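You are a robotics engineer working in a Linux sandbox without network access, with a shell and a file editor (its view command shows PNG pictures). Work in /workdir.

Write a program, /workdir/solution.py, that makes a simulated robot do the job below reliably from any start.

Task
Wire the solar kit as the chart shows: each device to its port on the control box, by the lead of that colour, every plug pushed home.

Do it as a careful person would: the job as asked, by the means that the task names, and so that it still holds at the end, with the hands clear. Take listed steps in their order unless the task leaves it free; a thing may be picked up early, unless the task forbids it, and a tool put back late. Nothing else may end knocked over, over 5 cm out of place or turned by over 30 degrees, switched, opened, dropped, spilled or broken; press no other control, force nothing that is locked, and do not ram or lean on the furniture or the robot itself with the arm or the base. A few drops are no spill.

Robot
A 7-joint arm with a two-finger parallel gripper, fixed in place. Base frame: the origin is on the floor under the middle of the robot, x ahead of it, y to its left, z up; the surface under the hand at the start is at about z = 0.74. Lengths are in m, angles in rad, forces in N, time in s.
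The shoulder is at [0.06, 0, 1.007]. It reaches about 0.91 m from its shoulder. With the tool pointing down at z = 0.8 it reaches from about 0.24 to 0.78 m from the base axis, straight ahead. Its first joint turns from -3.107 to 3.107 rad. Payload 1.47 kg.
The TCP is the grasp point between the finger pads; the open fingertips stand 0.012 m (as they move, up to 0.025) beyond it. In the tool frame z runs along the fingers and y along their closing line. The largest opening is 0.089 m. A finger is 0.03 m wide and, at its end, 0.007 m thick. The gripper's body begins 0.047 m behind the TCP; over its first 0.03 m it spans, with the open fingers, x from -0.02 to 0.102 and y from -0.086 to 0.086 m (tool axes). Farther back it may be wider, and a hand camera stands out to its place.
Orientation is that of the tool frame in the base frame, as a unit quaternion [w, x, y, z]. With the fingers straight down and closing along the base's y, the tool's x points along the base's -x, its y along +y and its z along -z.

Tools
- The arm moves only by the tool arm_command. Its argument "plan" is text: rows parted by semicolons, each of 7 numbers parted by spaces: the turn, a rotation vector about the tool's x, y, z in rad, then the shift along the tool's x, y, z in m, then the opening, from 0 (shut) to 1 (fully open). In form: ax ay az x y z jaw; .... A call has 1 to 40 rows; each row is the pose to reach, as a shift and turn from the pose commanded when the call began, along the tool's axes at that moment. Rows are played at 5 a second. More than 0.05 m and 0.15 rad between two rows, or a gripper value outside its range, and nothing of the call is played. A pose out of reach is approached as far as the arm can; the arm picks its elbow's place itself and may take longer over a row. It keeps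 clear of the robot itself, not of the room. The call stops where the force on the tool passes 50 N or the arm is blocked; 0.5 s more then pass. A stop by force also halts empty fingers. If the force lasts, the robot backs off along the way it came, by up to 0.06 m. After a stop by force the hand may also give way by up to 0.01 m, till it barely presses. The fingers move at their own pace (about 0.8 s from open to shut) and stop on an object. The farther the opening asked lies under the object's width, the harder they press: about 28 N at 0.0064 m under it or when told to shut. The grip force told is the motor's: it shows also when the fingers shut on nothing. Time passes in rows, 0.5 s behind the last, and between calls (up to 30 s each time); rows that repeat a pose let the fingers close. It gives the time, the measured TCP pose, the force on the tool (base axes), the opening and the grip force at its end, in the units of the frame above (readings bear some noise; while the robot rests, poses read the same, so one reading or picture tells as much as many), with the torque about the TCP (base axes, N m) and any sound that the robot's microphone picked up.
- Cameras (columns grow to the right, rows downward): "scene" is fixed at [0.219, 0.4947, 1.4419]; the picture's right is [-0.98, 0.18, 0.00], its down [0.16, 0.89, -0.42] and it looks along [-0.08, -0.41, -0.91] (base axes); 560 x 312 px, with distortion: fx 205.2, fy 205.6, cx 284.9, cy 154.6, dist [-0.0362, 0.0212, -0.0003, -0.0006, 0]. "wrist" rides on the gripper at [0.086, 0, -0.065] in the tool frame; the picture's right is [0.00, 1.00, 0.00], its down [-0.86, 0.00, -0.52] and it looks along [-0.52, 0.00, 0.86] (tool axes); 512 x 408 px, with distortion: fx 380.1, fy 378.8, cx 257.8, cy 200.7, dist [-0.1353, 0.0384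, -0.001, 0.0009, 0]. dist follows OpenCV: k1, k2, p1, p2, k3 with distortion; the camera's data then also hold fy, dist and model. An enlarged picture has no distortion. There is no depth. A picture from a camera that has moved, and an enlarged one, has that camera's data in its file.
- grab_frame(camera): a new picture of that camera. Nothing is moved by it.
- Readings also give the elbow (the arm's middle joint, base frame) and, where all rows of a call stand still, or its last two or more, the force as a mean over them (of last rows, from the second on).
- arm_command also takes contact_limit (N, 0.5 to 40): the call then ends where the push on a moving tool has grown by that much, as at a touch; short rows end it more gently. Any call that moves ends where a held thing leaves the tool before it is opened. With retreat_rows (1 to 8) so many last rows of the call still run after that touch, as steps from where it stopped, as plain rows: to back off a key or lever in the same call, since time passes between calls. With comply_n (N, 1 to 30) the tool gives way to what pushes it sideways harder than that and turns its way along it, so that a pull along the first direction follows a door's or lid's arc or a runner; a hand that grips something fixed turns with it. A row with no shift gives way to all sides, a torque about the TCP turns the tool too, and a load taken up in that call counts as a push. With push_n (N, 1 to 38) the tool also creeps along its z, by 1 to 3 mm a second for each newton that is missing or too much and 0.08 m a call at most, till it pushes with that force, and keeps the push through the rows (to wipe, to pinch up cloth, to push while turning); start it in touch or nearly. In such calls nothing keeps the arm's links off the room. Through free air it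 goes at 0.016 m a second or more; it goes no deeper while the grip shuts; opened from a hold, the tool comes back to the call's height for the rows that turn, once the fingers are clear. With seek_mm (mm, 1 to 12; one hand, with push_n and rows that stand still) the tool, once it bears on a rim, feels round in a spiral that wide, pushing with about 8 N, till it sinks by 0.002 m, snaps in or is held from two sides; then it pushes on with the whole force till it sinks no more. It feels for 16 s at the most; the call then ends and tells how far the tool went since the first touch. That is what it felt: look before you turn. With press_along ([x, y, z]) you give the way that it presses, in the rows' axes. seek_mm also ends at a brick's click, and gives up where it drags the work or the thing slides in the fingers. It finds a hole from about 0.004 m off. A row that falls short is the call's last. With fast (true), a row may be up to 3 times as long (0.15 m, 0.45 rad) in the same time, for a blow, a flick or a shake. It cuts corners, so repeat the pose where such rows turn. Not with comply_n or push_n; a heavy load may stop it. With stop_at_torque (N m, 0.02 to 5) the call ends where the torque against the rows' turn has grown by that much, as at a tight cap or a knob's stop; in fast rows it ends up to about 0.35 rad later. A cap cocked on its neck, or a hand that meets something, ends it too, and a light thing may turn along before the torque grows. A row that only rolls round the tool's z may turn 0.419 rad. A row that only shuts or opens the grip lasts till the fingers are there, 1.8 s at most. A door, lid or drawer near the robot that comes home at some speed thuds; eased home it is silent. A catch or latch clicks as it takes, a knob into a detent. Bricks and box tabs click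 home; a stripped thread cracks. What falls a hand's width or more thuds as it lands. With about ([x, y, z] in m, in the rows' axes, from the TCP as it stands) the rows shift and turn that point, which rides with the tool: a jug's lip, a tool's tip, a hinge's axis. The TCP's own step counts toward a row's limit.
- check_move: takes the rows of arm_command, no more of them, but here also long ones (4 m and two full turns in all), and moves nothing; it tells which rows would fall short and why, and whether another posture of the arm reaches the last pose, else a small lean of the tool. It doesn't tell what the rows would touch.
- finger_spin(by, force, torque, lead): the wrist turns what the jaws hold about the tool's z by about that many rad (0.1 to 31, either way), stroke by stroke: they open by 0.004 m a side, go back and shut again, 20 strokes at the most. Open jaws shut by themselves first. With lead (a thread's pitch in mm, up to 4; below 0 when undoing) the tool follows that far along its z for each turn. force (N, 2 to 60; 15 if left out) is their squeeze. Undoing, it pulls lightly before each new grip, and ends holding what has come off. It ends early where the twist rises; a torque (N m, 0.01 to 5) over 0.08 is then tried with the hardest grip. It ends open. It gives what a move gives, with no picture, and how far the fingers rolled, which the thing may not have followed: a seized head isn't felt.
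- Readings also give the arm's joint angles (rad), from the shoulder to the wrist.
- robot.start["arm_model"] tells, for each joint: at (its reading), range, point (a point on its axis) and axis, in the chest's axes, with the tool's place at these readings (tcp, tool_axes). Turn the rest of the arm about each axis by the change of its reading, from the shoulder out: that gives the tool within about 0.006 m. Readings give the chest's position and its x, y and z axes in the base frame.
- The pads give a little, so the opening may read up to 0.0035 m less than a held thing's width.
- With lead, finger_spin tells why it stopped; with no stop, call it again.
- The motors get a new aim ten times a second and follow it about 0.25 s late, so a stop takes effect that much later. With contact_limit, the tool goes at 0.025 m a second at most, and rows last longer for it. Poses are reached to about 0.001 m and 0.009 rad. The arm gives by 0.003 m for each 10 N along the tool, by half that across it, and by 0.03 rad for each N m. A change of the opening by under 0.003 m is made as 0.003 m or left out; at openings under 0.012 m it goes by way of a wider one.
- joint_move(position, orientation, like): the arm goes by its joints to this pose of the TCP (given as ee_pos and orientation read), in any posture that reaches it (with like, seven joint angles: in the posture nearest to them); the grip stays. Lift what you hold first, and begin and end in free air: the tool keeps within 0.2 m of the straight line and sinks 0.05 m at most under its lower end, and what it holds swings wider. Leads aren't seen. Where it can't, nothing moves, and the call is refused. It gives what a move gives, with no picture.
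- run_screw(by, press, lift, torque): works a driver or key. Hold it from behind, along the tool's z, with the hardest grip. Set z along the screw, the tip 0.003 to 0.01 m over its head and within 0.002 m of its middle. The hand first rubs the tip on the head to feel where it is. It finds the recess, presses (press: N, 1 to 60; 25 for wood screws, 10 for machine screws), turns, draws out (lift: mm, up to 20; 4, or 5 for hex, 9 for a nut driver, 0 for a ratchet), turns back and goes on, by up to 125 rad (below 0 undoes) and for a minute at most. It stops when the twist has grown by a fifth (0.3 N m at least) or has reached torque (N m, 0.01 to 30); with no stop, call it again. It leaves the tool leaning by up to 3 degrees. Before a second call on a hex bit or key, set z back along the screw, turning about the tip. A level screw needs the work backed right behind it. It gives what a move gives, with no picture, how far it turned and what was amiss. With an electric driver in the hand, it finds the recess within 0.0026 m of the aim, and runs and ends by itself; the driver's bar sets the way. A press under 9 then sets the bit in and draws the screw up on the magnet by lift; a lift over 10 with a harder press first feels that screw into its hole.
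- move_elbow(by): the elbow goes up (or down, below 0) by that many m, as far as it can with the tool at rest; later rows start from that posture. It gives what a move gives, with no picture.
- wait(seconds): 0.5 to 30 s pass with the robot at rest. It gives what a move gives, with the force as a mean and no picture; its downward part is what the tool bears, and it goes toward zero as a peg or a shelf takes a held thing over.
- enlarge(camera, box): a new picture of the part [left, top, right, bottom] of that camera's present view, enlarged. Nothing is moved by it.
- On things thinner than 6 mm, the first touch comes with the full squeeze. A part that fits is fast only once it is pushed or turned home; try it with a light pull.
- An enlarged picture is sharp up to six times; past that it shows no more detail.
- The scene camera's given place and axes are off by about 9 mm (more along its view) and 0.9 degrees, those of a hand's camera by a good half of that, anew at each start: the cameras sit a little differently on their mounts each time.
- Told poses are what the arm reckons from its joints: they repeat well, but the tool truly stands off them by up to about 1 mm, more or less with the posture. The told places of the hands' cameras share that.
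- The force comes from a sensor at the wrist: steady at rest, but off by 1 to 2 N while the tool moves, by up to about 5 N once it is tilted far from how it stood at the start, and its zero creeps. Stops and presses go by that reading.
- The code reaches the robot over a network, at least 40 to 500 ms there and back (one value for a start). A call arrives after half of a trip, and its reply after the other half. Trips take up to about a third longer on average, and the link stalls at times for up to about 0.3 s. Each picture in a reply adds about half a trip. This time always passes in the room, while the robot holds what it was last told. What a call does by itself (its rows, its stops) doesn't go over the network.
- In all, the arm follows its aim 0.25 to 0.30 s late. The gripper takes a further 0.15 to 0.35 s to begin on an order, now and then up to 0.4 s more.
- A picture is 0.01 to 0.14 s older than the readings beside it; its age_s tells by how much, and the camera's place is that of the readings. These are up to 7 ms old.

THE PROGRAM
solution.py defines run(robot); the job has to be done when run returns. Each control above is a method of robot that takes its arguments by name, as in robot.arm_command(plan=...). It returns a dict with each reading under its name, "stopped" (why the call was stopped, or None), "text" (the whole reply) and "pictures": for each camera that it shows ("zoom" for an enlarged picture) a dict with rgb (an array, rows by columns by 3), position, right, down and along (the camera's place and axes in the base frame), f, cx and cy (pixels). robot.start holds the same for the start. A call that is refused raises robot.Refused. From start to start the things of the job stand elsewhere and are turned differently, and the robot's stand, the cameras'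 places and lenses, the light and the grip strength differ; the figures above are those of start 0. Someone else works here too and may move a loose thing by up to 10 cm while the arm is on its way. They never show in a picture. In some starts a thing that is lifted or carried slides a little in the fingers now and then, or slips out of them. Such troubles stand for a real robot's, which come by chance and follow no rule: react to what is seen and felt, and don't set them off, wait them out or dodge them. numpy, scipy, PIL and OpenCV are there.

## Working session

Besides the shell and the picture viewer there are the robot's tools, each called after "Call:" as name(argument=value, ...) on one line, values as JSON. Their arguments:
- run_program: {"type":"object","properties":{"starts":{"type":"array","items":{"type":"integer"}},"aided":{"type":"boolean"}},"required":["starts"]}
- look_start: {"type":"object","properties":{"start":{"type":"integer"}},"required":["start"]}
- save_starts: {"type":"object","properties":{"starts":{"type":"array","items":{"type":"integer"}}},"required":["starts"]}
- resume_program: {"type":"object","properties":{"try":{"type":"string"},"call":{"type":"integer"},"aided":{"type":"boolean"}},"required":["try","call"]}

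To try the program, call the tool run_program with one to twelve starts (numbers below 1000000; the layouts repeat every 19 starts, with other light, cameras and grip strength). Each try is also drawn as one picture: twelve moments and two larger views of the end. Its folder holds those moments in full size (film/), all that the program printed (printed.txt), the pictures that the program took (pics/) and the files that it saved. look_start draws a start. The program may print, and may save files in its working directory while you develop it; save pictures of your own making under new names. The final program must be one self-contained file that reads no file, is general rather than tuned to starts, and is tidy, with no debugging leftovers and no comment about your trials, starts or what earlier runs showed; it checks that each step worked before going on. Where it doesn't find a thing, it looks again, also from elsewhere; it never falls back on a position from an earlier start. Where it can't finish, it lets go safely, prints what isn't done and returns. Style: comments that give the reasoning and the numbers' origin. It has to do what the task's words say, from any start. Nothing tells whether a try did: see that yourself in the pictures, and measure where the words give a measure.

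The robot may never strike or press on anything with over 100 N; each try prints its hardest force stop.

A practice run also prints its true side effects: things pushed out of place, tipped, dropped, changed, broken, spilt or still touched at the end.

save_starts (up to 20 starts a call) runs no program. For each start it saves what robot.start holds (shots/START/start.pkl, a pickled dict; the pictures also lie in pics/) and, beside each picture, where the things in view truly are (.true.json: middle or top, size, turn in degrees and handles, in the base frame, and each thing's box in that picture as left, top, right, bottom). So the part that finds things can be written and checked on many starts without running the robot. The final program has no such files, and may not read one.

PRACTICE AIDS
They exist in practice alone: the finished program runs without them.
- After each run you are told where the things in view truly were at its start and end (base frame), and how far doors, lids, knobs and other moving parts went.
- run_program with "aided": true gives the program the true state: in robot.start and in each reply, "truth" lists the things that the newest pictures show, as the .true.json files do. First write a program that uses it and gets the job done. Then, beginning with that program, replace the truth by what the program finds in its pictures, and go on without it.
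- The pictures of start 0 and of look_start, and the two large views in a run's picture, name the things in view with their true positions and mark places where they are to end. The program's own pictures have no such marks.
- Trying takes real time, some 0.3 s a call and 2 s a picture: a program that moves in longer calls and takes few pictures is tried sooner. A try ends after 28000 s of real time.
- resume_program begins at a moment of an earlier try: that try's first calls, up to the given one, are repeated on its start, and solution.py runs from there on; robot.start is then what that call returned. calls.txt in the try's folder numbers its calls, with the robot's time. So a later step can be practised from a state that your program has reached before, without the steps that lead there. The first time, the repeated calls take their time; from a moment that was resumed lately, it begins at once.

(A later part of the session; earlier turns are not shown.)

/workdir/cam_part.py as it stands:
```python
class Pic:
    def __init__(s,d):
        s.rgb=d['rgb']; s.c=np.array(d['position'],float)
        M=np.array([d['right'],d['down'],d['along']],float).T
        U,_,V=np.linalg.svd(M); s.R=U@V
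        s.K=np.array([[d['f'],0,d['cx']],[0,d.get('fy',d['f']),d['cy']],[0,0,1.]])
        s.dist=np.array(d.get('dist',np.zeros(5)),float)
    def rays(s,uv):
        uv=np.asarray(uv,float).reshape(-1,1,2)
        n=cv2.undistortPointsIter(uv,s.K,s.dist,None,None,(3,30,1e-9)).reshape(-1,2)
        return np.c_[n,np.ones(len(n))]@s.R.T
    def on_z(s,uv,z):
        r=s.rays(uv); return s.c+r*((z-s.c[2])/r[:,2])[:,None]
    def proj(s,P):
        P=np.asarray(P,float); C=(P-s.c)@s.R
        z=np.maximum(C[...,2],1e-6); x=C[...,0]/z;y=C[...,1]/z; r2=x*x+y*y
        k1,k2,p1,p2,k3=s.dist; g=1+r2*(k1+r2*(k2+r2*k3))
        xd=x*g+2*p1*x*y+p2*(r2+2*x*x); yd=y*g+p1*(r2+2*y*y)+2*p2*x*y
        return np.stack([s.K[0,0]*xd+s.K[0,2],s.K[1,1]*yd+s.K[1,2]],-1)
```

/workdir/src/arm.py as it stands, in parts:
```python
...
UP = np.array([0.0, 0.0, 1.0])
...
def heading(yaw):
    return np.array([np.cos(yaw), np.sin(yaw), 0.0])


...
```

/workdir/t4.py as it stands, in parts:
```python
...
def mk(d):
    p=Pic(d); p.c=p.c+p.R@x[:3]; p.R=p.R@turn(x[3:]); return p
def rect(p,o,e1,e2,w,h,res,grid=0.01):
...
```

```bash
cd /workdir; cat > t5.py <<'E'
exec(open('t4.py').read().split('s=S[0]')[0])
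S=pickle.load(open('runs/006_start0/shots.pkl','rb'))
a=rect(mk(S[4]['zoom']),np.array([0.554,-0.04,0.775]),np.array([0,-1.,0]),-UP,500,500,0.00004,0.001)
import json
def ld(f):
    d=json.load(open(f+'.json')); d['rgb']=cv2.imread(f+'.png')[:,:,::-1].copy(); return d
b=rect(mk(ld('runs/010_start0/pics/058_zoom')),np.array([0.554,-0.28,0.775]),np.array([0,-1.,0]),-UP,500,500,0.00004,0.001)
c=rect(mk(ld('runs/010_start0/pics/012_zoom')),np.array([0.5522,0.0896,0.775]),heading(np.radians(-99.4)),-UP,500,500,0.00004,0.001)
cv2.imwrite('v/a.png',np.hstack([a,b,c])[:,:,::-1])
for s in range(19):
    d=pickle.load(open(f'shots/{s}/start.pkl','rb'))
    out=[]
    for cam in ('scene','wrist'):
        im=d['pictures'][cam]['rgb']; hsv=cv2.cvtColor(cv2.GaussianBlur(im,(0,0),1),cv2.COLOR_RGB2HSV_FULL).astype(float); hsv[...,0]*=360/256; hsv[...,1]/=255
        m=(hsv[...,0]>12)&(hsv[...,0]<33)&(hsv[...,1]>0.66)&(hsv[...,2]>50)
        w=(hsv[...,0]>30)&(hsv[...,0]<46)&(hsv[...,1]>0.35)&(hsv[...,1]<0.65)
        out.append((int(m.sum()),np.round(np.median(hsv[m],0),2) if m.any() else None,np.round(np.median(hsv[w],0),2)))
    print(s,*out)
E
python3 t5.py
```

```text
0 (2664, array([ 25.31,   0.79, 171.  ]), array([ 39.38,   0.45, 114.  ])) (18007, array([ 25.31,   0.74, 181.  ]), array([ 40.78,   0.42, 111.  ]))
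1 (2243, array([ 25.31,   0.78, 141.  ]), array([ 39.38,   0.45, 113.  ])) (19610, array([ 25.31,   0.8 , 160.  ]), array([ 36.56,   0.48, 100.  ]))
2 (4224, array([ 23.91,   0.81, 184.  ]), array([39.38,  0.46, 98.  ])) (576, array([14.06,  0.69, 98.5 ]), array([ 40.78,   0.43, 113.  ]))
3 (2873, array([ 25.31,   0.8 , 180.  ]), array([ 42.19,   0.41, 133.  ])) (6403, array([ 23.91,   0.75, 169.  ]), array([36.56,  0.47, 82.  ]))
4 (3883, array([ 23.91,   0.78, 205.  ]), array([ 40.78,   0.4 , 130.  ])) (2134, array([15.47,  0.73, 99.  ]), array([36.56,  0.5 , 78.  ]))
5 (1831, array([ 26.72,   0.76, 117.  ]), array([39.38,  0.49, 70.  ])) (14121, array([ 26.72,   0.77, 222.  ]), array([ 39.38,   0.47, 147.  ]))
6 (506, array([ 26.72,   0.72, 107.  ]), array([35.16,  0.52, 26.  ])) (8716, array([ 26.72,   0.77, 132.  ]), array([ 40.78,   0.4 , 100.  ]))
7 (5026, array([ 23.91,   0.73, 174.  ]), array([40.78,  0.4 , 94.  ])) (12891, array([25.31,  0.82, 93.  ]), array([ 37.97,   0.48, 126.  ]))
8 (5297, array([ 26.72,   0.77, 154.  ]), array([ 40.78,   0.45, 141.  ])) (33024, array([ 26.72,   0.79, 203.  ]), array([ 39.38,   0.51, 109.  ]))
9 (1686, array([ 26.72,   0.77, 153.  ]), array([ 39.38,   0.46, 110.  ])) (10913, array([ 25.31,   0.81, 144.  ]), array([ 39.38,   0.44, 113.  ]))
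10 (3525, array([ 25.31,   0.78, 178.  ]), array([ 39.38,   0.44, 116.  ])) (13803, array([ 25.31,   0.78, 146.  ]), array([ 39.38,   0.4 , 102.  ]))
11 (6767, array([ 28.12,   0.75, 235.  ]), array([ 45.  ,   0.42, 123.  ])) (1835, array([21.09,  0.71, 86.  ]), array([ 39.38,   0.47, 129.  ]))
12 (1643, array([ 25.31,   0.81, 173.  ]), array([ 37.97,   0.46, 115.  ])) (19905, array([ 23.91,   0.79, 174.  ]), array([ 36.56,   0.47, 102.  ]))
13 (2111, array([ 25.31,   0.82, 174.  ]), array([ 39.38,   0.46, 124.  ])) (1570, array([ 14.06,   0.7 , 116.  ]), array([ 40.78,   0.48, 106.  ]))
14 (649, array([ 28.12,   0.73, 119.  ]), array([35.16,  0.51, 35.  ])) (15870, array([ 25.31,   0.78, 160.  ]), array([ 39.38,   0.44, 129.  ]))
15 (1367, array([ 25.31,   0.76, 144.  ]), array([39.38,  0.45, 74.  ])) (13212, array([ 26.72,   0.8 , 131.  ]), array([ 39.38,   0.45, 116.  ]))
16 (2162, array([ 25.31,   0.75, 145.  ]), array([39.38,  0.45, 88.  ])) (10492, array([28.12,  0.78, 89.  ]), array([ 39.38,   0.44, 156.  ]))
17 (2264, array([ 25.31,   0.69, 203.  ]), array([ 40.78,   0.42, 113.  ])) (7825, array([ 26.72,   0.81, 133.  ]), array([ 42.19,   0.42, 115.  ]))
18 (4927, array([ 25.31,   0.8 , 146.  ]), array([ 37.97,   0.48, 102.  ])) (1693, array([ 16.88,   0.71, 112.  ]), array([ 37.97,   0.46, 122.  ]))
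```

View /workdir/v/a.png

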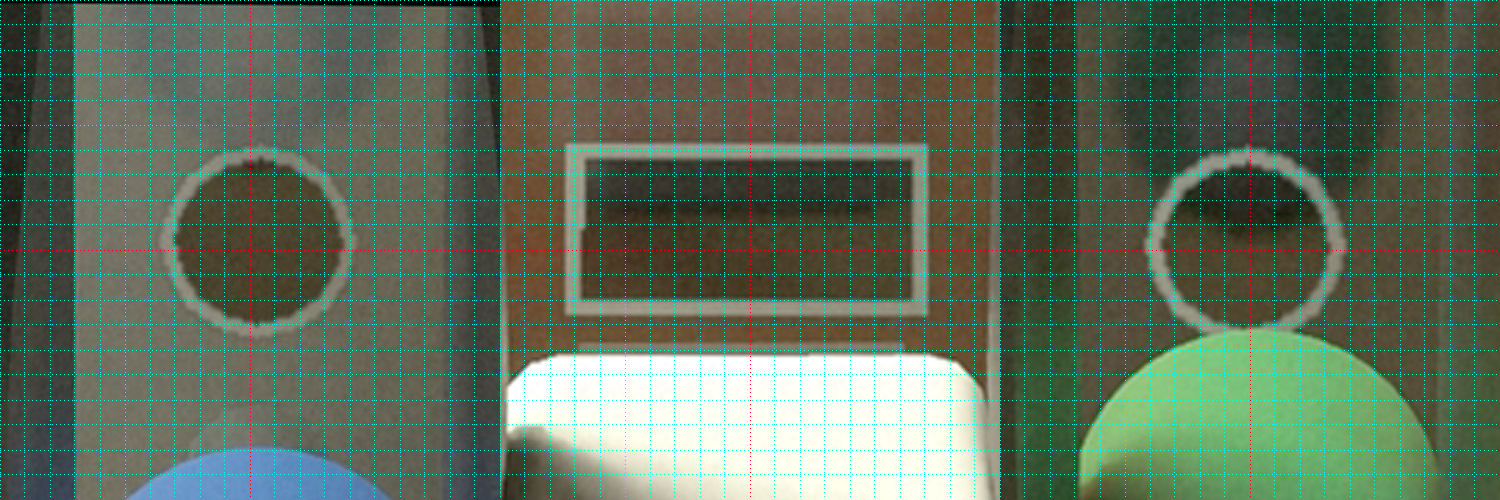

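```bash
cd /workdir && ls -la . src runs && cat src/arm.py && cat cam_part.py
```

```text
.:
total 128
drwxr-xr-x  8 agent agent 4096 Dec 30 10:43 .
drwxr-xr-x 22 root  root  4096 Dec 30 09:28 ..
-rw-r--r--  1 agent agent 1986 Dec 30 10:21 base.py
-rw-r--r--  1 agent agent  955 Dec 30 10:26 cam_part.py
-rw-r--r--  1 agent agent  484 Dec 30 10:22 cat_im.py
-rw-r--r--  1 agent agent  648 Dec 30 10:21 ex1.py
-rw-r--r--  1 agent agent 2248 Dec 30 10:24 ex2.py
-rw-r--r--  1 agent agent 1004 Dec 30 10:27 ex3.py
-rw-r--r--  1 agent agent 1998 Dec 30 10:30 ex4.py
-rw-r--r--  1 agent agent  832 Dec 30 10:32 ex5.py
-rw-r--r--  1 agent agent 1237 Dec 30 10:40 ex6.py
-rw-r--r--  1 agent agent 1595 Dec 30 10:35 ex7.py
-rw-r--r--  1 agent agent 2059 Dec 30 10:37 ex8.py
-rw-r--r--  1 agent agent  176 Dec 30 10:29 he0.npy
-rw-r--r--  1 agent agent 2006 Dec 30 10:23 kin.py
-rw-r--r--  1 agent agent 1375 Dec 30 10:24 kin_part.py
-rw-r--r--  1 agent agent  791 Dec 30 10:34 model0.py
drwxr-xr-x  2 agent agent 4096 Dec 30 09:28 pics
drwxr-xr-x 12 agent agent 4096 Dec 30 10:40 runs
-rw-r--r--  1 agent agent  693 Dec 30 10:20 sheet.py
drwxr-xr-x 21 agent agent 4096 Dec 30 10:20 shots
-rw-r--r--  1 agent agent 9658 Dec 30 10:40 solution.py
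drwxr-xr-x  2 agent agent 4096 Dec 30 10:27 src
drwxr-xr-x  3 agent agent 4096 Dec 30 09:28 start0
-rw-r--r--  1 agent agent  465 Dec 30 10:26 t1.py
-rw-r--r--  1 agent agent 1846 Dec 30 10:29 t2.py
-rw-r--r--  1 agent agent 1735 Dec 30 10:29 t3.py
-rw-r--r--  1 agent agent 1890 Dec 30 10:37 t4.py
-rw-r--r--  1 agent agent 1194 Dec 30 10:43 t5.py
drwxr-xr-x  2 agent agent 4096 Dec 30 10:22 v

runs:
total 48
drwxr-xr-x 12 agent agent 4096 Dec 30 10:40 .
drwxr-xr-x  8 agent agent 4096 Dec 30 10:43 ..
drwxr-xr-x  3 agent agent 4096 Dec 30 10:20 002_start1
drwxr-xr-x  4 agent agent 4096 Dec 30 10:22 003_start0
drwxr-xr-x  4 agent agent 4096 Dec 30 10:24 004_start0
drwxr-xr-x  4 agent agent 4096 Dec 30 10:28 005_start0
drwxr-xr-x  4 agent agent 4096 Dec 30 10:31 006_start0
drwxr-xr-x  4 agent agent 4096 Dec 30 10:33 007_start0
drwxr-xr-x  4 agent agent 4096 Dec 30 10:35 008_start0
drwxr-xr-x  4 agent agent 4096 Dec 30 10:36 009_start0
drwxr-xr-x  4 agent agent 4096 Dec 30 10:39 010_start0
drwxr-xr-x  4 agent agent 4096 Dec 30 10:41 011_start0

src:
total 16
drwxr-xr-x 2 agent agent 4096 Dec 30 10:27 .
drwxr-xr-x 8 agent agent 4096 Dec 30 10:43 ..
-rw-r--r-- 1 agent agent 6675 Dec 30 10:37 arm.py
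import numpy as np, cv2, pickle, time
from scipy.spatial.transform import Rotation

UP = np.array([0.0, 0.0, 1.0])
FULL_OPENING = 0.089
MAST = np.array([-0.10, 0.18])


def unit(v):
    v = np.asarray(v, float)
    return v / np.linalg.norm(v, axis=-1, keepdims=True)


def heading(yaw):
    return np.array([np.cos(yaw), np.sin(yaw), 0.0])


def wrap(a):
    return (a + np.pi) % (2 * np.pi) - np.pi


def turn(rotvec):
    return Rotation.from_rotvec(rotvec).as_matrix()


def turn_of(R):
    return Rotation.from_matrix(R).as_rotvec()


def from_quat(q):
    return Rotation.from_quat([q[1], q[2], q[3], q[0]]).as_matrix()


def tool(yaw, lean=0.0, roll=0.0):
    return Rotation.from_euler('ZXY', [yaw, roll, -lean]).as_matrix() @ np.diag([-1.0, 1.0, -1.0])


class Kinematics:
    def __init__(self, start):
        m = start['arm_model']
        chest, axes = np.array(start['chest position']), np.array(start['chest axes']).T
        self.at, self.limits = np.array(m['at']), np.array(m['range'])
        self.points = np.array(m['point']) @ axes.T + chest
        self.axes = unit(np.array(m['axis']) @ axes.T)
        self.tcp = axes @ m['tcp'] + chest
        self.tool = Rotation.from_matrix(axes @ np.array(m['tool_axes']).T).as_matrix()
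        self.cross = np.array([np.cross(np.eye(3), a) for a in self.axes])

    def chain(self, Q):
        n = len(Q)
        R, t = np.tile(np.eye(3), (n, 1, 1)), np.zeros((n, 3))
        points, axes = np.empty((n, 7, 3)), np.empty((n, 7, 3))
        for i, K in enumerate(self.cross):
            points[:, i], axes[:, i] = R @ self.points[i] + t, R @ self.axes[i]
            a = (Q[:, i] - self.at[i])[:, None, None]
            R = R @ (np.eye(3) + np.sin(a) * K + (1 - np.cos(a)) * (K @ K))
            t = points[:, i] - R @ self.points[i]
        p = R @ self.tcp + t
        J = np.concatenate([np.cross(axes, p[:, None] - points), axes], 2).transpose(0, 2, 1)
        return p, R @ self.tool, J, points

    def track(self, Q, p, R, steps):
        for k in range(steps + 1):
            now, Rn, J, points = self.chain(Q)
            e = np.c_[p - now, turn_of(R @ Rn.transpose(0, 2, 1))]
            if k == steps:
                return Q, np.abs(e).max(1) < 2e-3, points
            Jt = J.transpose(0, 2, 1)
            d = (Jt @ np.linalg.solve(J @ Jt + 2e-5 * np.eye(6), e[..., None]))[..., 0]
            Q = Q + d / np.maximum(1, np.abs(d).max(1, keepdims=True) / 0.4)

    def room(self, Q, points):
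        joints = np.minimum(Q - self.limits[:, 0], self.limits[:, 1] - Q).min(1)
        elbow = points[:, 3]
        mast = np.linalg.norm(elbow[:, :2] - MAST, axis=1)
        return np.minimum.reduce([joints, (elbow[:, 2] - 1.06) * 4, (mast - 0.13) * 6, (Q[:, 3] - 0.55),
                                  np.full(len(Q), 0.4)])

    def postures(self, p, R):
        az = np.arctan2(p[1], p[0] - 0.06)
        seeds = np.array([[az + a, b, -a, 2.2, 0, 0.7, 0] for a in np.arange(-2.5, 2.6, 0.5)
                          for b in (-0.9, -0.5, -0.2, 0.2, 0.5, 0.9)])
        seeds[:, 6] = wrap(az - np.arctan2(R[1, 0], R[0, 0]))
        Q, ok, _ = self.track(seeds, p, R, 25)
        Q = Q[ok]
        if not len(Q):
            return Q
        null = np.linalg.svd(self.chain(Q)[2])[2][:, -1]
        Q = np.vstack([Q + s * null for s in (-0.4, -0.2, 0, 0.2, 0.4)])
        Q, ok, points = self.track(Q, p, R, 4)
        Q[:, ::2] = wrap(Q[:, ::2])
        Q = Q[ok & (self.room(Q, points) > 0.02) & (np.abs(Q[:, 4]) < 1.9)]
        return Q[np.unique(np.round(Q / 0.15), axis=0, return_index=True)[1]]

    def follow(self, Q, poses):
        room = np.full(len(Q), np.inf)
        for p, R in poses:
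            Q, ok, points = self.track(Q, p, R, 2)
            room = np.minimum(room, np.where(ok, self.room(Q, points), -1))
        return Q, room


def between(p, R, way, step=0.04, swing=0.13):
    out = []
    for p1, R1 in way:
        rv = turn_of(R.T @ R1)
        n = max(1, int(np.ceil(max(np.linalg.norm(p1 - p) / step, np.linalg.norm(rv) / swing))))
        out += [(p + (p1 - p) * k / n, R @ turn(rv * k / n)) for k in range(1, n + 1)]
        p, R = p1, R1
    return out


class Arm:
    def __init__(self, robot):
        self.robot, self.kin = robot, Kinematics(robot.start)
        self.note(robot.start)
        self.p, self.R = self.at, self.axes
        self.jaw = min(self.opening, FULL_OPENING)

    def note(self, reply):
        self.reply = reply
        self.at, self.axes = np.array(reply['ee_pos']), from_quat(reply['orientation'])
        self.q, self.opening = np.array(reply['joint angles']), reply['opening']
        self.force = np.array(reply['ft_force'])

    def plan(self, poses, jaw):
        return '; '.join(' '.join('%.5f' % v for v in (*turn_of(self.R.T @ R), *self.R.T @ (p - self.p),
                                                      jaw / FULL_OPENING)) for p, R in poses)

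    def play(self, poses, jaw=None, **options):
        self.jaw = self.jaw if jaw is None else jaw
        while poses:
            part, poses = poses[:40], poses[40:]
            self.note(self.robot.arm_command(plan=self.plan(part, self.jaw), **options))
            self.p, self.R = part[-1]
            if self.reply['stopped']:
                print('STOP', self.reply['stopped'], np.round(self.at - self.p, 4))
                self.p, self.R = self.at, self.axes
                return False
        return True

    def move(self, way, jaw=None, step=0.04, **options):
        return self.play(between(self.p, self.R, [(np.array(p, float), R) for p, R in way], step), jaw, **options)

    def grip(self, jaw):
        return self.play([(self.p, self.R)], jaw)

    def jump(self, p, R, q):
        x, y, z, w = Rotation.from_matrix(R).as_quat()
        try:
            self.note(self.robot.joint_move(position=[float(v) for v in p], like=[float(v) for v in q],
                                            orientation=[float(v) for v in (w, x, y, z)]))
        except self.robot.Refused as e:
            print('REFUSED', e)
            return False
        self.p, self.R = np.array(p, float), R
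        return True

    def reach(self, p, R, then=()):
        p = np.array(p, float)
        Q = self.kin.postures(p, R)
        if not len(Q):
            print('no posture', p)
            return False
        room = self.kin.follow(Q, [(p, R)] + between(p, R, then))[1]
        score = np.minimum(room, 0.3) * 10 - np.abs(Q - self.q).max(1) * 0.3
        q = Q[np.argmax(score)]
        ok = self.jump(p, R, q)
        print('reach', np.round(p, 3), 'room %.2f' % room[np.argmax(score)], np.round(q, 2), np.round(self.q, 2), self.reply['t'])
        return ok
class Pic:
    def __init__(s,d):
        s.rgb=d['rgb']; s.c=np.array(d['position'],float)
        M=np.array([d['right'],d['down'],d['along']],float).T
        U,_,V=np.linalg.svd(M); s.R=U@V
        s.K=np.array([[d['f'],0,d['cx']],[0,d.get('fy',d['f']),d['cy']],[0,0,1.]])
        s.dist=np.array(d.get('dist',np.zeros(5)),float)
    def rays(s,uv):
        uv=np.asarray(uv,float).reshape(-1,1,2)
        n=cv2.undistortPointsIter(uv,s.K,s.dist,None,None,(3,30,1e-9)).reshape(-1,2)
        return np.c_[n,np.ones(len(n))]@s.R.T
    def on_z(s,uv,z):
        r=s.rays(uv); return s.c+r*((z-s.c[2])/r[:,2])[:,None]
    def proj(s,P):
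        P=np.asarray(P,float); C=(P-s.c)@s.R
        z=np.maximum(C[...,2],1e-6); x=C[...,0]/z;y=C[...,1]/z; r2=x*x+y*y
        k1,k2,p1,p2,k3=s.dist; g=1+r2*(k1+r2*(k2+r2*k3))
        xd=x*g+2*p1*x*y+p2*(r2+2*x*x); yd=y*g+p1*(r2+2*y*y)+2*p2*x*y
        return np.stack([s.K[0,0]*xd+s.K[0,2],s.K[1,1]*yd+s.K[1,2]],-1)
```

```bash
cd /workdir && cat t2.py && cat t3.py && ls shots/0 shots/0/pics && cat shots/0/pics/*wrist.true.json | head -c 3000
```

```text
exec(open('src/arm.py').read()); exec(open('cam_part.py').read())
from scipy.optimize import least_squares
import itertools
np.set_printoptions(precision=4,suppress=True,linewidth=150)
S=pickle.load(open('runs/005_start0/shots.pkl','rb'))[:17]
P=[Pic(s['pic']) for s in S]
for s,p in list(zip(S,P))[:3]: print(s['R'].T@(p.c-s['p']), (s['R'].T@p.R).ravel())
sift=cv2.SIFT_create(1500,contrastThreshold=0.02)
F=[]
for p in P:
    g=cv2.cvtColor(p.rgb,cv2.COLOR_RGB2GRAY); m=np.full(g.shape,255,np.uint8); m[270:,:135]=0; m[270:,380:]=0
    k,d=sift.detectAndCompute(g,m); F.append((p.rays(np.array([x.pt for x in k])-0.25)@p.R,d))
M=[]
bf=cv2.BFMatcher()
for i,j in itertools.combinations(range(len(P)),2):
    mm=[a for a,b in bf.knnMatch(F[i][1],F[j][1],k=2) if a.distance<0.75*b.distance]
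    for a in mm: M.append((i,j,*F[i][0][a.queryIdx],*F[j][0][a.trainIdx]))
M=np.array(M); I=M[:,0].astype(int);J=M[:,1].astype(int); A=M[:,2:5];B=M[:,5:8]
C=np.array([p.c for p in P]); RR=np.array([p.R for p in P])
def geo(x):
    R=RR@turn(x[3:]); c=C+RR@x[:3]
    a=unit(np.einsum('nij,nj->ni',R[I],A)); b=unit(np.einsum('nij,nj->ni',R[J],B)); d=c[J]-c[I]
    n=np.cross(a,b); nn=np.linalg.norm(n,axis=1)
    ta=np.einsum('ni,ni->n',np.cross(d,b),n)/nn**2
    return np.einsum('ni,ni->n',d,n)/nn, ta, c[I]+a*ta[:,None]
e,ta,X=geo(np.zeros(6)); ok=(abs(e)<0.012)&(ta>0.1)&(ta<0.6)&(X[:,2]>0.72)
print(len(M),ok.sum())
for sel,name in ((ok,'all'),(ok&(I>=6),'rot'),(ok&(I>=10),'rot only')):
    r=least_squares(lambda x:np.r_[geo(x)[0][sel]/0.0005,x/np.r_[[0.005]*3,[0.009]*3]],np.zeros(6),loss='cauchy',x_scale=0.005)
    print(name,sel.sum(),r.x, np.median(abs(geo(r.x)[0][sel])), np.sqrt(np.diag(np.linalg.inv(r.jac.T@r.jac))))
    X=geo(r.x)[2][sel]; print(np.histogram(X[:,2],np.arange(0.73,0.76,0.002))[0])
    if name=='all': np.save('he0.npy',r.x)
exec(open('src/arm.py').read()); exec(open('cam_part.py').read())
np.set_printoptions(precision=4,suppress=True,linewidth=150)
S=pickle.load(open('runs/005_start0/shots.pkl','rb'))[:17]
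x=np.load('he0.npy')
def mk(d):
    p=Pic(d); p.c=p.c+p.R@x[:3]; p.R=p.R@turn(x[3:]); return p
P=[mk(s['pic']) for s in S]
def rect(p,o,e1,e2,w,h,res):
    a=(np.arange(w)-(w-1)/2)*res; b=(np.arange(h)-(h-1)/2)*res
    X=o+a[None,:,None]*e1+b[:,None,None]*e2
    uv=p.proj(X).astype(np.float32)
    return cv2.remap(p.rgb,uv[...,0],uv[...,1],cv2.INTER_CUBIC)
rows=[]
for i in (0,1,2,3,4,5,6,7,8,9):
    rows.append(rect(P[i],np.array([0.57,0.05,0.78]),np.array([0,-1.,0]),-UP,1700,170,0.0005))
im=np.vstack(rows); im=(255*(im/255.)**0.6).astype(np.uint8)
cv2.imwrite('v/a.png',im[:,:,::-1])
obs={'panel':[(0,110,115),(1,87,286),(9,100,1657)],'round':[(0,370,116),(1,347,286),(8,329,1490),(9,357,1658)],
'SOLAR':[(1,544,265),(2,546,435),(7,547,1283),(8,545,1454)],'L1':[(1,626,273),(2,618,442),(8,619,1467),(9,628,1636)],
'L2':[(1,713,281),(2,695,451),(3,677,620),(7,683,1310),(8,698,1481)],'FAN':[(2,776,459),(3,748,628),(7,756,1325),(8,780,1497)],
'USB':[(2,863,468),(3,824,637),(7,834,1341),(8,867,1512)],'tube':[(3,1032,625),(4,1011,795),(6,1006,1153),(7,1035,1321),(8,1057,1493)],
'fan':[(3,1270,625),(4,1249,795),(5,1230,965),(6,1242,1153),(7,1271,1322)],'radio':[(4,1531,796),(5,1511,965),(6,1521,1153)]}
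for k,o in obs.items():
    A=np.zeros((3,3));b=np.zeros(3);L=[]
    for i,u,v in o:
        X=np.array([0.57,0.05-(u-849.5)*0.0005,0.78-(v-170*i-84.5)*0.0005]); d=unit(X-P[i].c); M=np.eye(3)-np.outer(d,d); A+=M;b+=M@P[i].c; L.append((M,P[i].c))
    X=np.linalg.solve(A,b); print(k,X,[round(1000*np.linalg.norm(M@(X-c)),1) for M,c in L])
shots/0:
pics
start.pkl

shots/0/pics:
000_scene.json
000_scene.png
000_scene.true.json
000_wrist.json
000_wrist.png
000_wrist.true.json
{"time_s": 0.0, "things": [{"name": "yellow lead", "centre": [0.465, 0.361, 0.742], "corners": [[0.434, 0.247, 0.746], [0.479, 0.244, 0.746], [0.49, 0.458, 0.742], [0.456, 0.461, 0.742]], "top_z": 0.746, "box": [509, 101, 528, 145]}, {"name": "yellow plug", "centre": [0.433, 0.226, 0.747], "size": [0.013, 0.013, 0.048], "yaw": 176.0, "tilt": 90, "foot_top_z": [0.74, 0.753], "box": [484, 93, 526, 109]}, {"name": "yellow plug", "centre": [0.477, 0.222, 0.747], "size": [0.013, 0.013, 0.048], "yaw": 176.0, "tilt": 90, "foot_top_z": [0.74, 0.753], "box": [470, 133, 510, 147]}, {"name": "red lead", "centre": [0.416, -0.225, 0.743], "corners": [[0.338, -0.133, 0.747], [0.449, -0.321, 0.742], [0.476, -0.305, 0.742], [0.38, -0.115, 0.748]], "top_z": 0.748, "box": [-4, -3, 175, 143]}, {"name": "red plug", "centre": [0.327, -0.114, 0.747], "size": [0.013, 0.013, 0.048], "yaw": 29.0, "tilt": 89, "foot_top_z": [0.739, 0.754], "box": [147, -19, 187, 2]}, {"name": "red plug", "centre": [0.368, -0.096, 0.747], "size": [0.013, 0.013, 0.048], "yaw": 32.0, "tilt": 88, "foot_top_z": [0.739, 0.755], "box": [171, 15, 215, 48]}, {"name": "blue lead", "centre": [0.269, 0.205, 0.742], "corners": [[0.221, 0.293, 0.742], [0.286, 0.089, 0.746], [0.328, 0.103, 0.746], [0.253, 0.304, 0.742]], "top_z": 0.746, "box": [415, -16, 425, -11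]}, {"name": "blue plug", "centre": [0.293, 0.068, 0.746], "size": [0.013, 0.013, 0.048], "yaw": -161.0, "tilt": 90, "foot_top_z": [0.74, 0.753]}, {"name": "blue plug", "centre": [0.335, 0.083, 0.746], "size": [0.013, 0.013, 0.048], "yaw": -161.0, "tilt": 90, "foot_top_z": [0.74, 0.753], "box": [362, -18, 416, 8]}, {"name": "green lead", "centre": [0.491, 0.258, 0.743], "corners": [[0.406, 0.171, 0.746], [0.407, 0.167, 0.746], [0.551, 0.333, 0.742], [0.521, 0.35, 0.742]], "top_z": 0.747, "box": [459, 71, 528, 196]}, {"name": "green plug", "centre": [0.411, 0.145, 0.746], "size": [0.013, 0.013, 0.048], "yaw": -168.0, "tilt": 90, "foot_top_z": [0.74, 0.753], "box": [414, 69, 463, 89]}, {"name": "green plug", "centre": [0.455, 0.155, 0.746], "size": [0.013, 0.013, 0.048], "yaw": -168.0, "tilt": 90, "foot_top_z": [0.74, 0.753], "box": [416, 111, 461, 129]}, {"name": "white lead", "centre": [0.373, -0.1, 0.743], "corners": [[0.332, -0.191, 0.744], [0.365, -0.2, 0.746], [0.424, 0.006, 0.745], [0.38, 0.018, 0.746]], "top_z": 0.746, "box": [74, -17, 314, 93]}, {"name": "white plug", "centre": [0.385, 0.038, 0.745], "size": [0.017, 0.011, 0.047], "yaw": -14.0, "tilt": 90, "foot_top_z": [0.74, 0.751], "box": [311, 37, 361, 62]}, {"name": "white plug", "centre": [0.429, 0.027, 0.745], "size": [0.017, 0.011, 0.047], "yaw": -14.0, "tilt": 90, "foot_top_z": [0.74, 0.751], "box": [297, 82, 345, 106]}, {"name": "control box", "centre": [0.613, 0.119, 0.793], "size": [0.21, 0.11, 0.105], "yaw": -99.0, "tilt": 0, "foot_top_z": [0.74, 0.845], "box": [292, 191, 514, 337]}]}
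```

```bash
cd /workdir && python3 cat_im.py v/a.png 4 $(for i in 0 1 2 3 4 5 6 7 8 9 10 11 12 13 14 15 16 17 18; do echo shots/$i/pics/000_scene.png; done); cat cat_im.py; cat ex8.py; cat ex6.py; cat t5.py
```

```text
import sys, cv2, numpy as np
out=sys.argv[1]; nc=int(sys.argv[2]); fs=sys.argv[3:]
ims=[cv2.imread(f) for f in fs]
H=max(i.shape[0] for i in ims); W=max(i.shape[1] for i in ims)
g=[]
for f,i in zip(fs,ims):
    c=np.zeros((H,W,3),np.uint8); c[:i.shape[0],:i.shape[1]]=i
    cv2.putText(c,f.split('/')[-1][:-4],(4,14),0,0.5,(0,255,255),1); g.append(c)
while len(g)%nc: g.append(np.zeros((H,W,3),np.uint8))
cv2.imwrite(out,np.vstack([np.hstack(g[k:k+nc]) for k in range(0,len(g),nc)]))
def run(robot):
    np.set_printoptions(precision=4,suppress=True,linewidth=150)
    a=Arm(robot); shots=[]
    def snap(cam,X,half):
        g=robot.grab_frame(camera=cam); u,v=Pic(g['pictures'][cam]).proj(np.array(X))
        z=robot.enlarge(camera=cam,box=[int(u-half),int(v-half*0.8),int(u+half),int(v+half*0.8)])
        shots.append(dict(p=a.at,R=a.axes,pic=g['pictures'][cam],zoom=z['pictures']['zoom'],truth=g.get('truth')))
        print('   ',[ (t['centre'],t['yaw'],t['tilt']) for t in z.get('truth',[]) if t['name'] in (name,'control box')])
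    L=0.3
    for name,c,yaw,sock,syaw,shd in (('green plug',(0.455,0.155,0.7465),-78,(0.5522,0.0896,0.775),-9.4,0.015),('white plug',(0.429,0.027,0.7455),76,(0.554,-0.28,0.775),0,0.014)):
        c=np.array(c); yaw=np.radians(yaw); d=heading(yaw); sock=np.array(sock); n=heading(np.radians(syaw))
        back=0.026
        g=c+d*(shd-back); g[2]=0.7685
        R=tool(yaw,L); Ri=tool(np.radians(syaw),L)
        home=sock-n*back+UP*(g[2]-c[2]); pre=home-n*0.019
        a.reach(g+UP*0.08,R,[(g,R),(g+UP*0.05,R),(pre-n*0.04+UP*0.02,Ri),(home,Ri)])
        a.move([(g+UP*0.02,R)],jaw=0.028)
        a.move([(g,R)],contact_limit=8); print(a.at,a.force,a.reply['stopped'])
        a.grip(0.0); print(a.opening,a.force,a.reply['finger_force'])
        a.move([(g+UP*0.05,R)]); snap('wrist',c+UP*0.05,70)
        a.move([(pre-n*0.04+UP*0.02,Ri),(pre,Ri)]); snap('wrist',sock-n*0.02,70)
        for k in range(0,16):
            x=0.008+k*0.0015
            a.move([(pre+n*x,Ri)]*2); print(k,round(x,4),a.at-pre,a.force,a.reply['ft_torque'],a.opening,[l for l in a.reply['text'].split('\n') if 'sound' in l or 'click' in l or 'hear' in l])
            if k in (2,6,10): snap('wrist',sock-n*0.02,70)
            if a.force[0]<-38 or a.reply['stopped']: break
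        snap('wrist',sock-n*0.02,70)
        a.move([(a.at,Ri)]); print(a.force)
        a.grip(0.026); a.move([(a.p-n*0.01+UP*0.08,Ri)])
        snap('wrist',sock-n*0.02,50); snap('scene',sock-n*0.12,100)
    pickle.dump(shots,open('shots.pkl','wb'))
def run(robot):
    np.set_printoptions(precision=4,suppress=True,linewidth=150)
    robot.start.setdefault('arm_model',MODEL0)
    a=Arm(robot); a.jaw=0.0
    def snap(cam,X,half):
        g=robot.grab_frame(camera=cam); u,v=Pic(g['pictures'][cam]).proj(np.array(X))
        z=robot.enlarge(camera=cam,box=[int(u-half),int(v-half*0.8),int(u+half),int(v+half*0.8)])
        print([ (t['centre'],t['yaw'],t['tilt']) for t in z.get('truth',[]) if t['name'] in (name,'control box')])
    L=0.3
    name,c,yaw,sock,syaw,shd=CASE
    sock=np.array(sock); n=heading(np.radians(syaw)); Ri=tool(np.radians(syaw),L)
    home=sock-n*0.026+UP*(0.7685-c[2]); pre=home-n*0.019
    a.move([(pre+n*0.007+OFF,Ri)]); snap('wrist',sock-[0.02,0,0],60); print(a.reply['t'])
    a.play([(a.p,a.R)]*3,push_n=26,seek_mm=4,press_along=[float(v) for v in Ri.T@n])
    print(a.reply['text'],a.at-home); snap('wrist',sock-[0.02,0,0],60)
    a.note(robot.wait(seconds=1)); print(a.at-home,a.force)
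    a.p,a.R=a.at,a.axes
    a.grip(0.026); print(a.at-home,a.force); a.move([(a.p+[-0.01,0,0.08],Ri)]); print(a.at-a.p)
    snap('wrist',sock-[0.02,0,0],60)
CASE=('green plug',(0.455,0.155,0.7465),-78,(0.5522,0.0896,0.775),-9.4,0.015)
OFF=np.array([0,0.002,-0.0015])
exec(open('t4.py').read().split('s=S[0]')[0])
S=pickle.load(open('runs/006_start0/shots.pkl','rb'))
a=rect(mk(S[4]['zoom']),np.array([0.554,-0.04,0.775]),np.array([0,-1.,0]),-UP,500,500,0.00004,0.001)
import json
def ld(f):
    d=json.load(open(f+'.json')); d['rgb']=cv2.imread(f+'.png')[:,:,::-1].copy(); return d
b=rect(mk(ld('runs/010_start0/pics/058_zoom')),np.array([0.554,-0.28,0.775]),np.array([0,-1.,0]),-UP,500,500,0.00004,0.001)
c=rect(mk(ld('runs/010_start0/pics/012_zoom')),np.array([0.5522,0.0896,0.775]),heading(np.radians(-99.4)),-UP,500,500,0.00004,0.001)
cv2.imwrite('v/a.png',np.hstack([a,b,c])[:,:,::-1])
for s in range(19):
    d=pickle.load(open(f'shots/{s}/start.pkl','rb'))
    out=[]
    for cam in ('scene','wrist'):
        im=d['pictures'][cam]['rgb']; hsv=cv2.cvtColor(cv2.GaussianBlur(im,(0,0),1),cv2.COLOR_RGB2HSV_FULL).astype(float); hsv[...,0]*=360/256; hsv[...,1]/=255
        m=(hsv[...,0]>12)&(hsv[...,0]<33)&(hsv[...,1]>0.66)&(hsv[...,2]>50)
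        w=(hsv[...,0]>30)&(hsv[...,0]<46)&(hsv[...,1]>0.35)&(hsv[...,1]<0.65)
        out.append((int(m.sum()),np.round(np.median(hsv[m],0),2) if m.any() else None,np.round(np.median(hsv[w],0),2)))
    print(s,*out)
```

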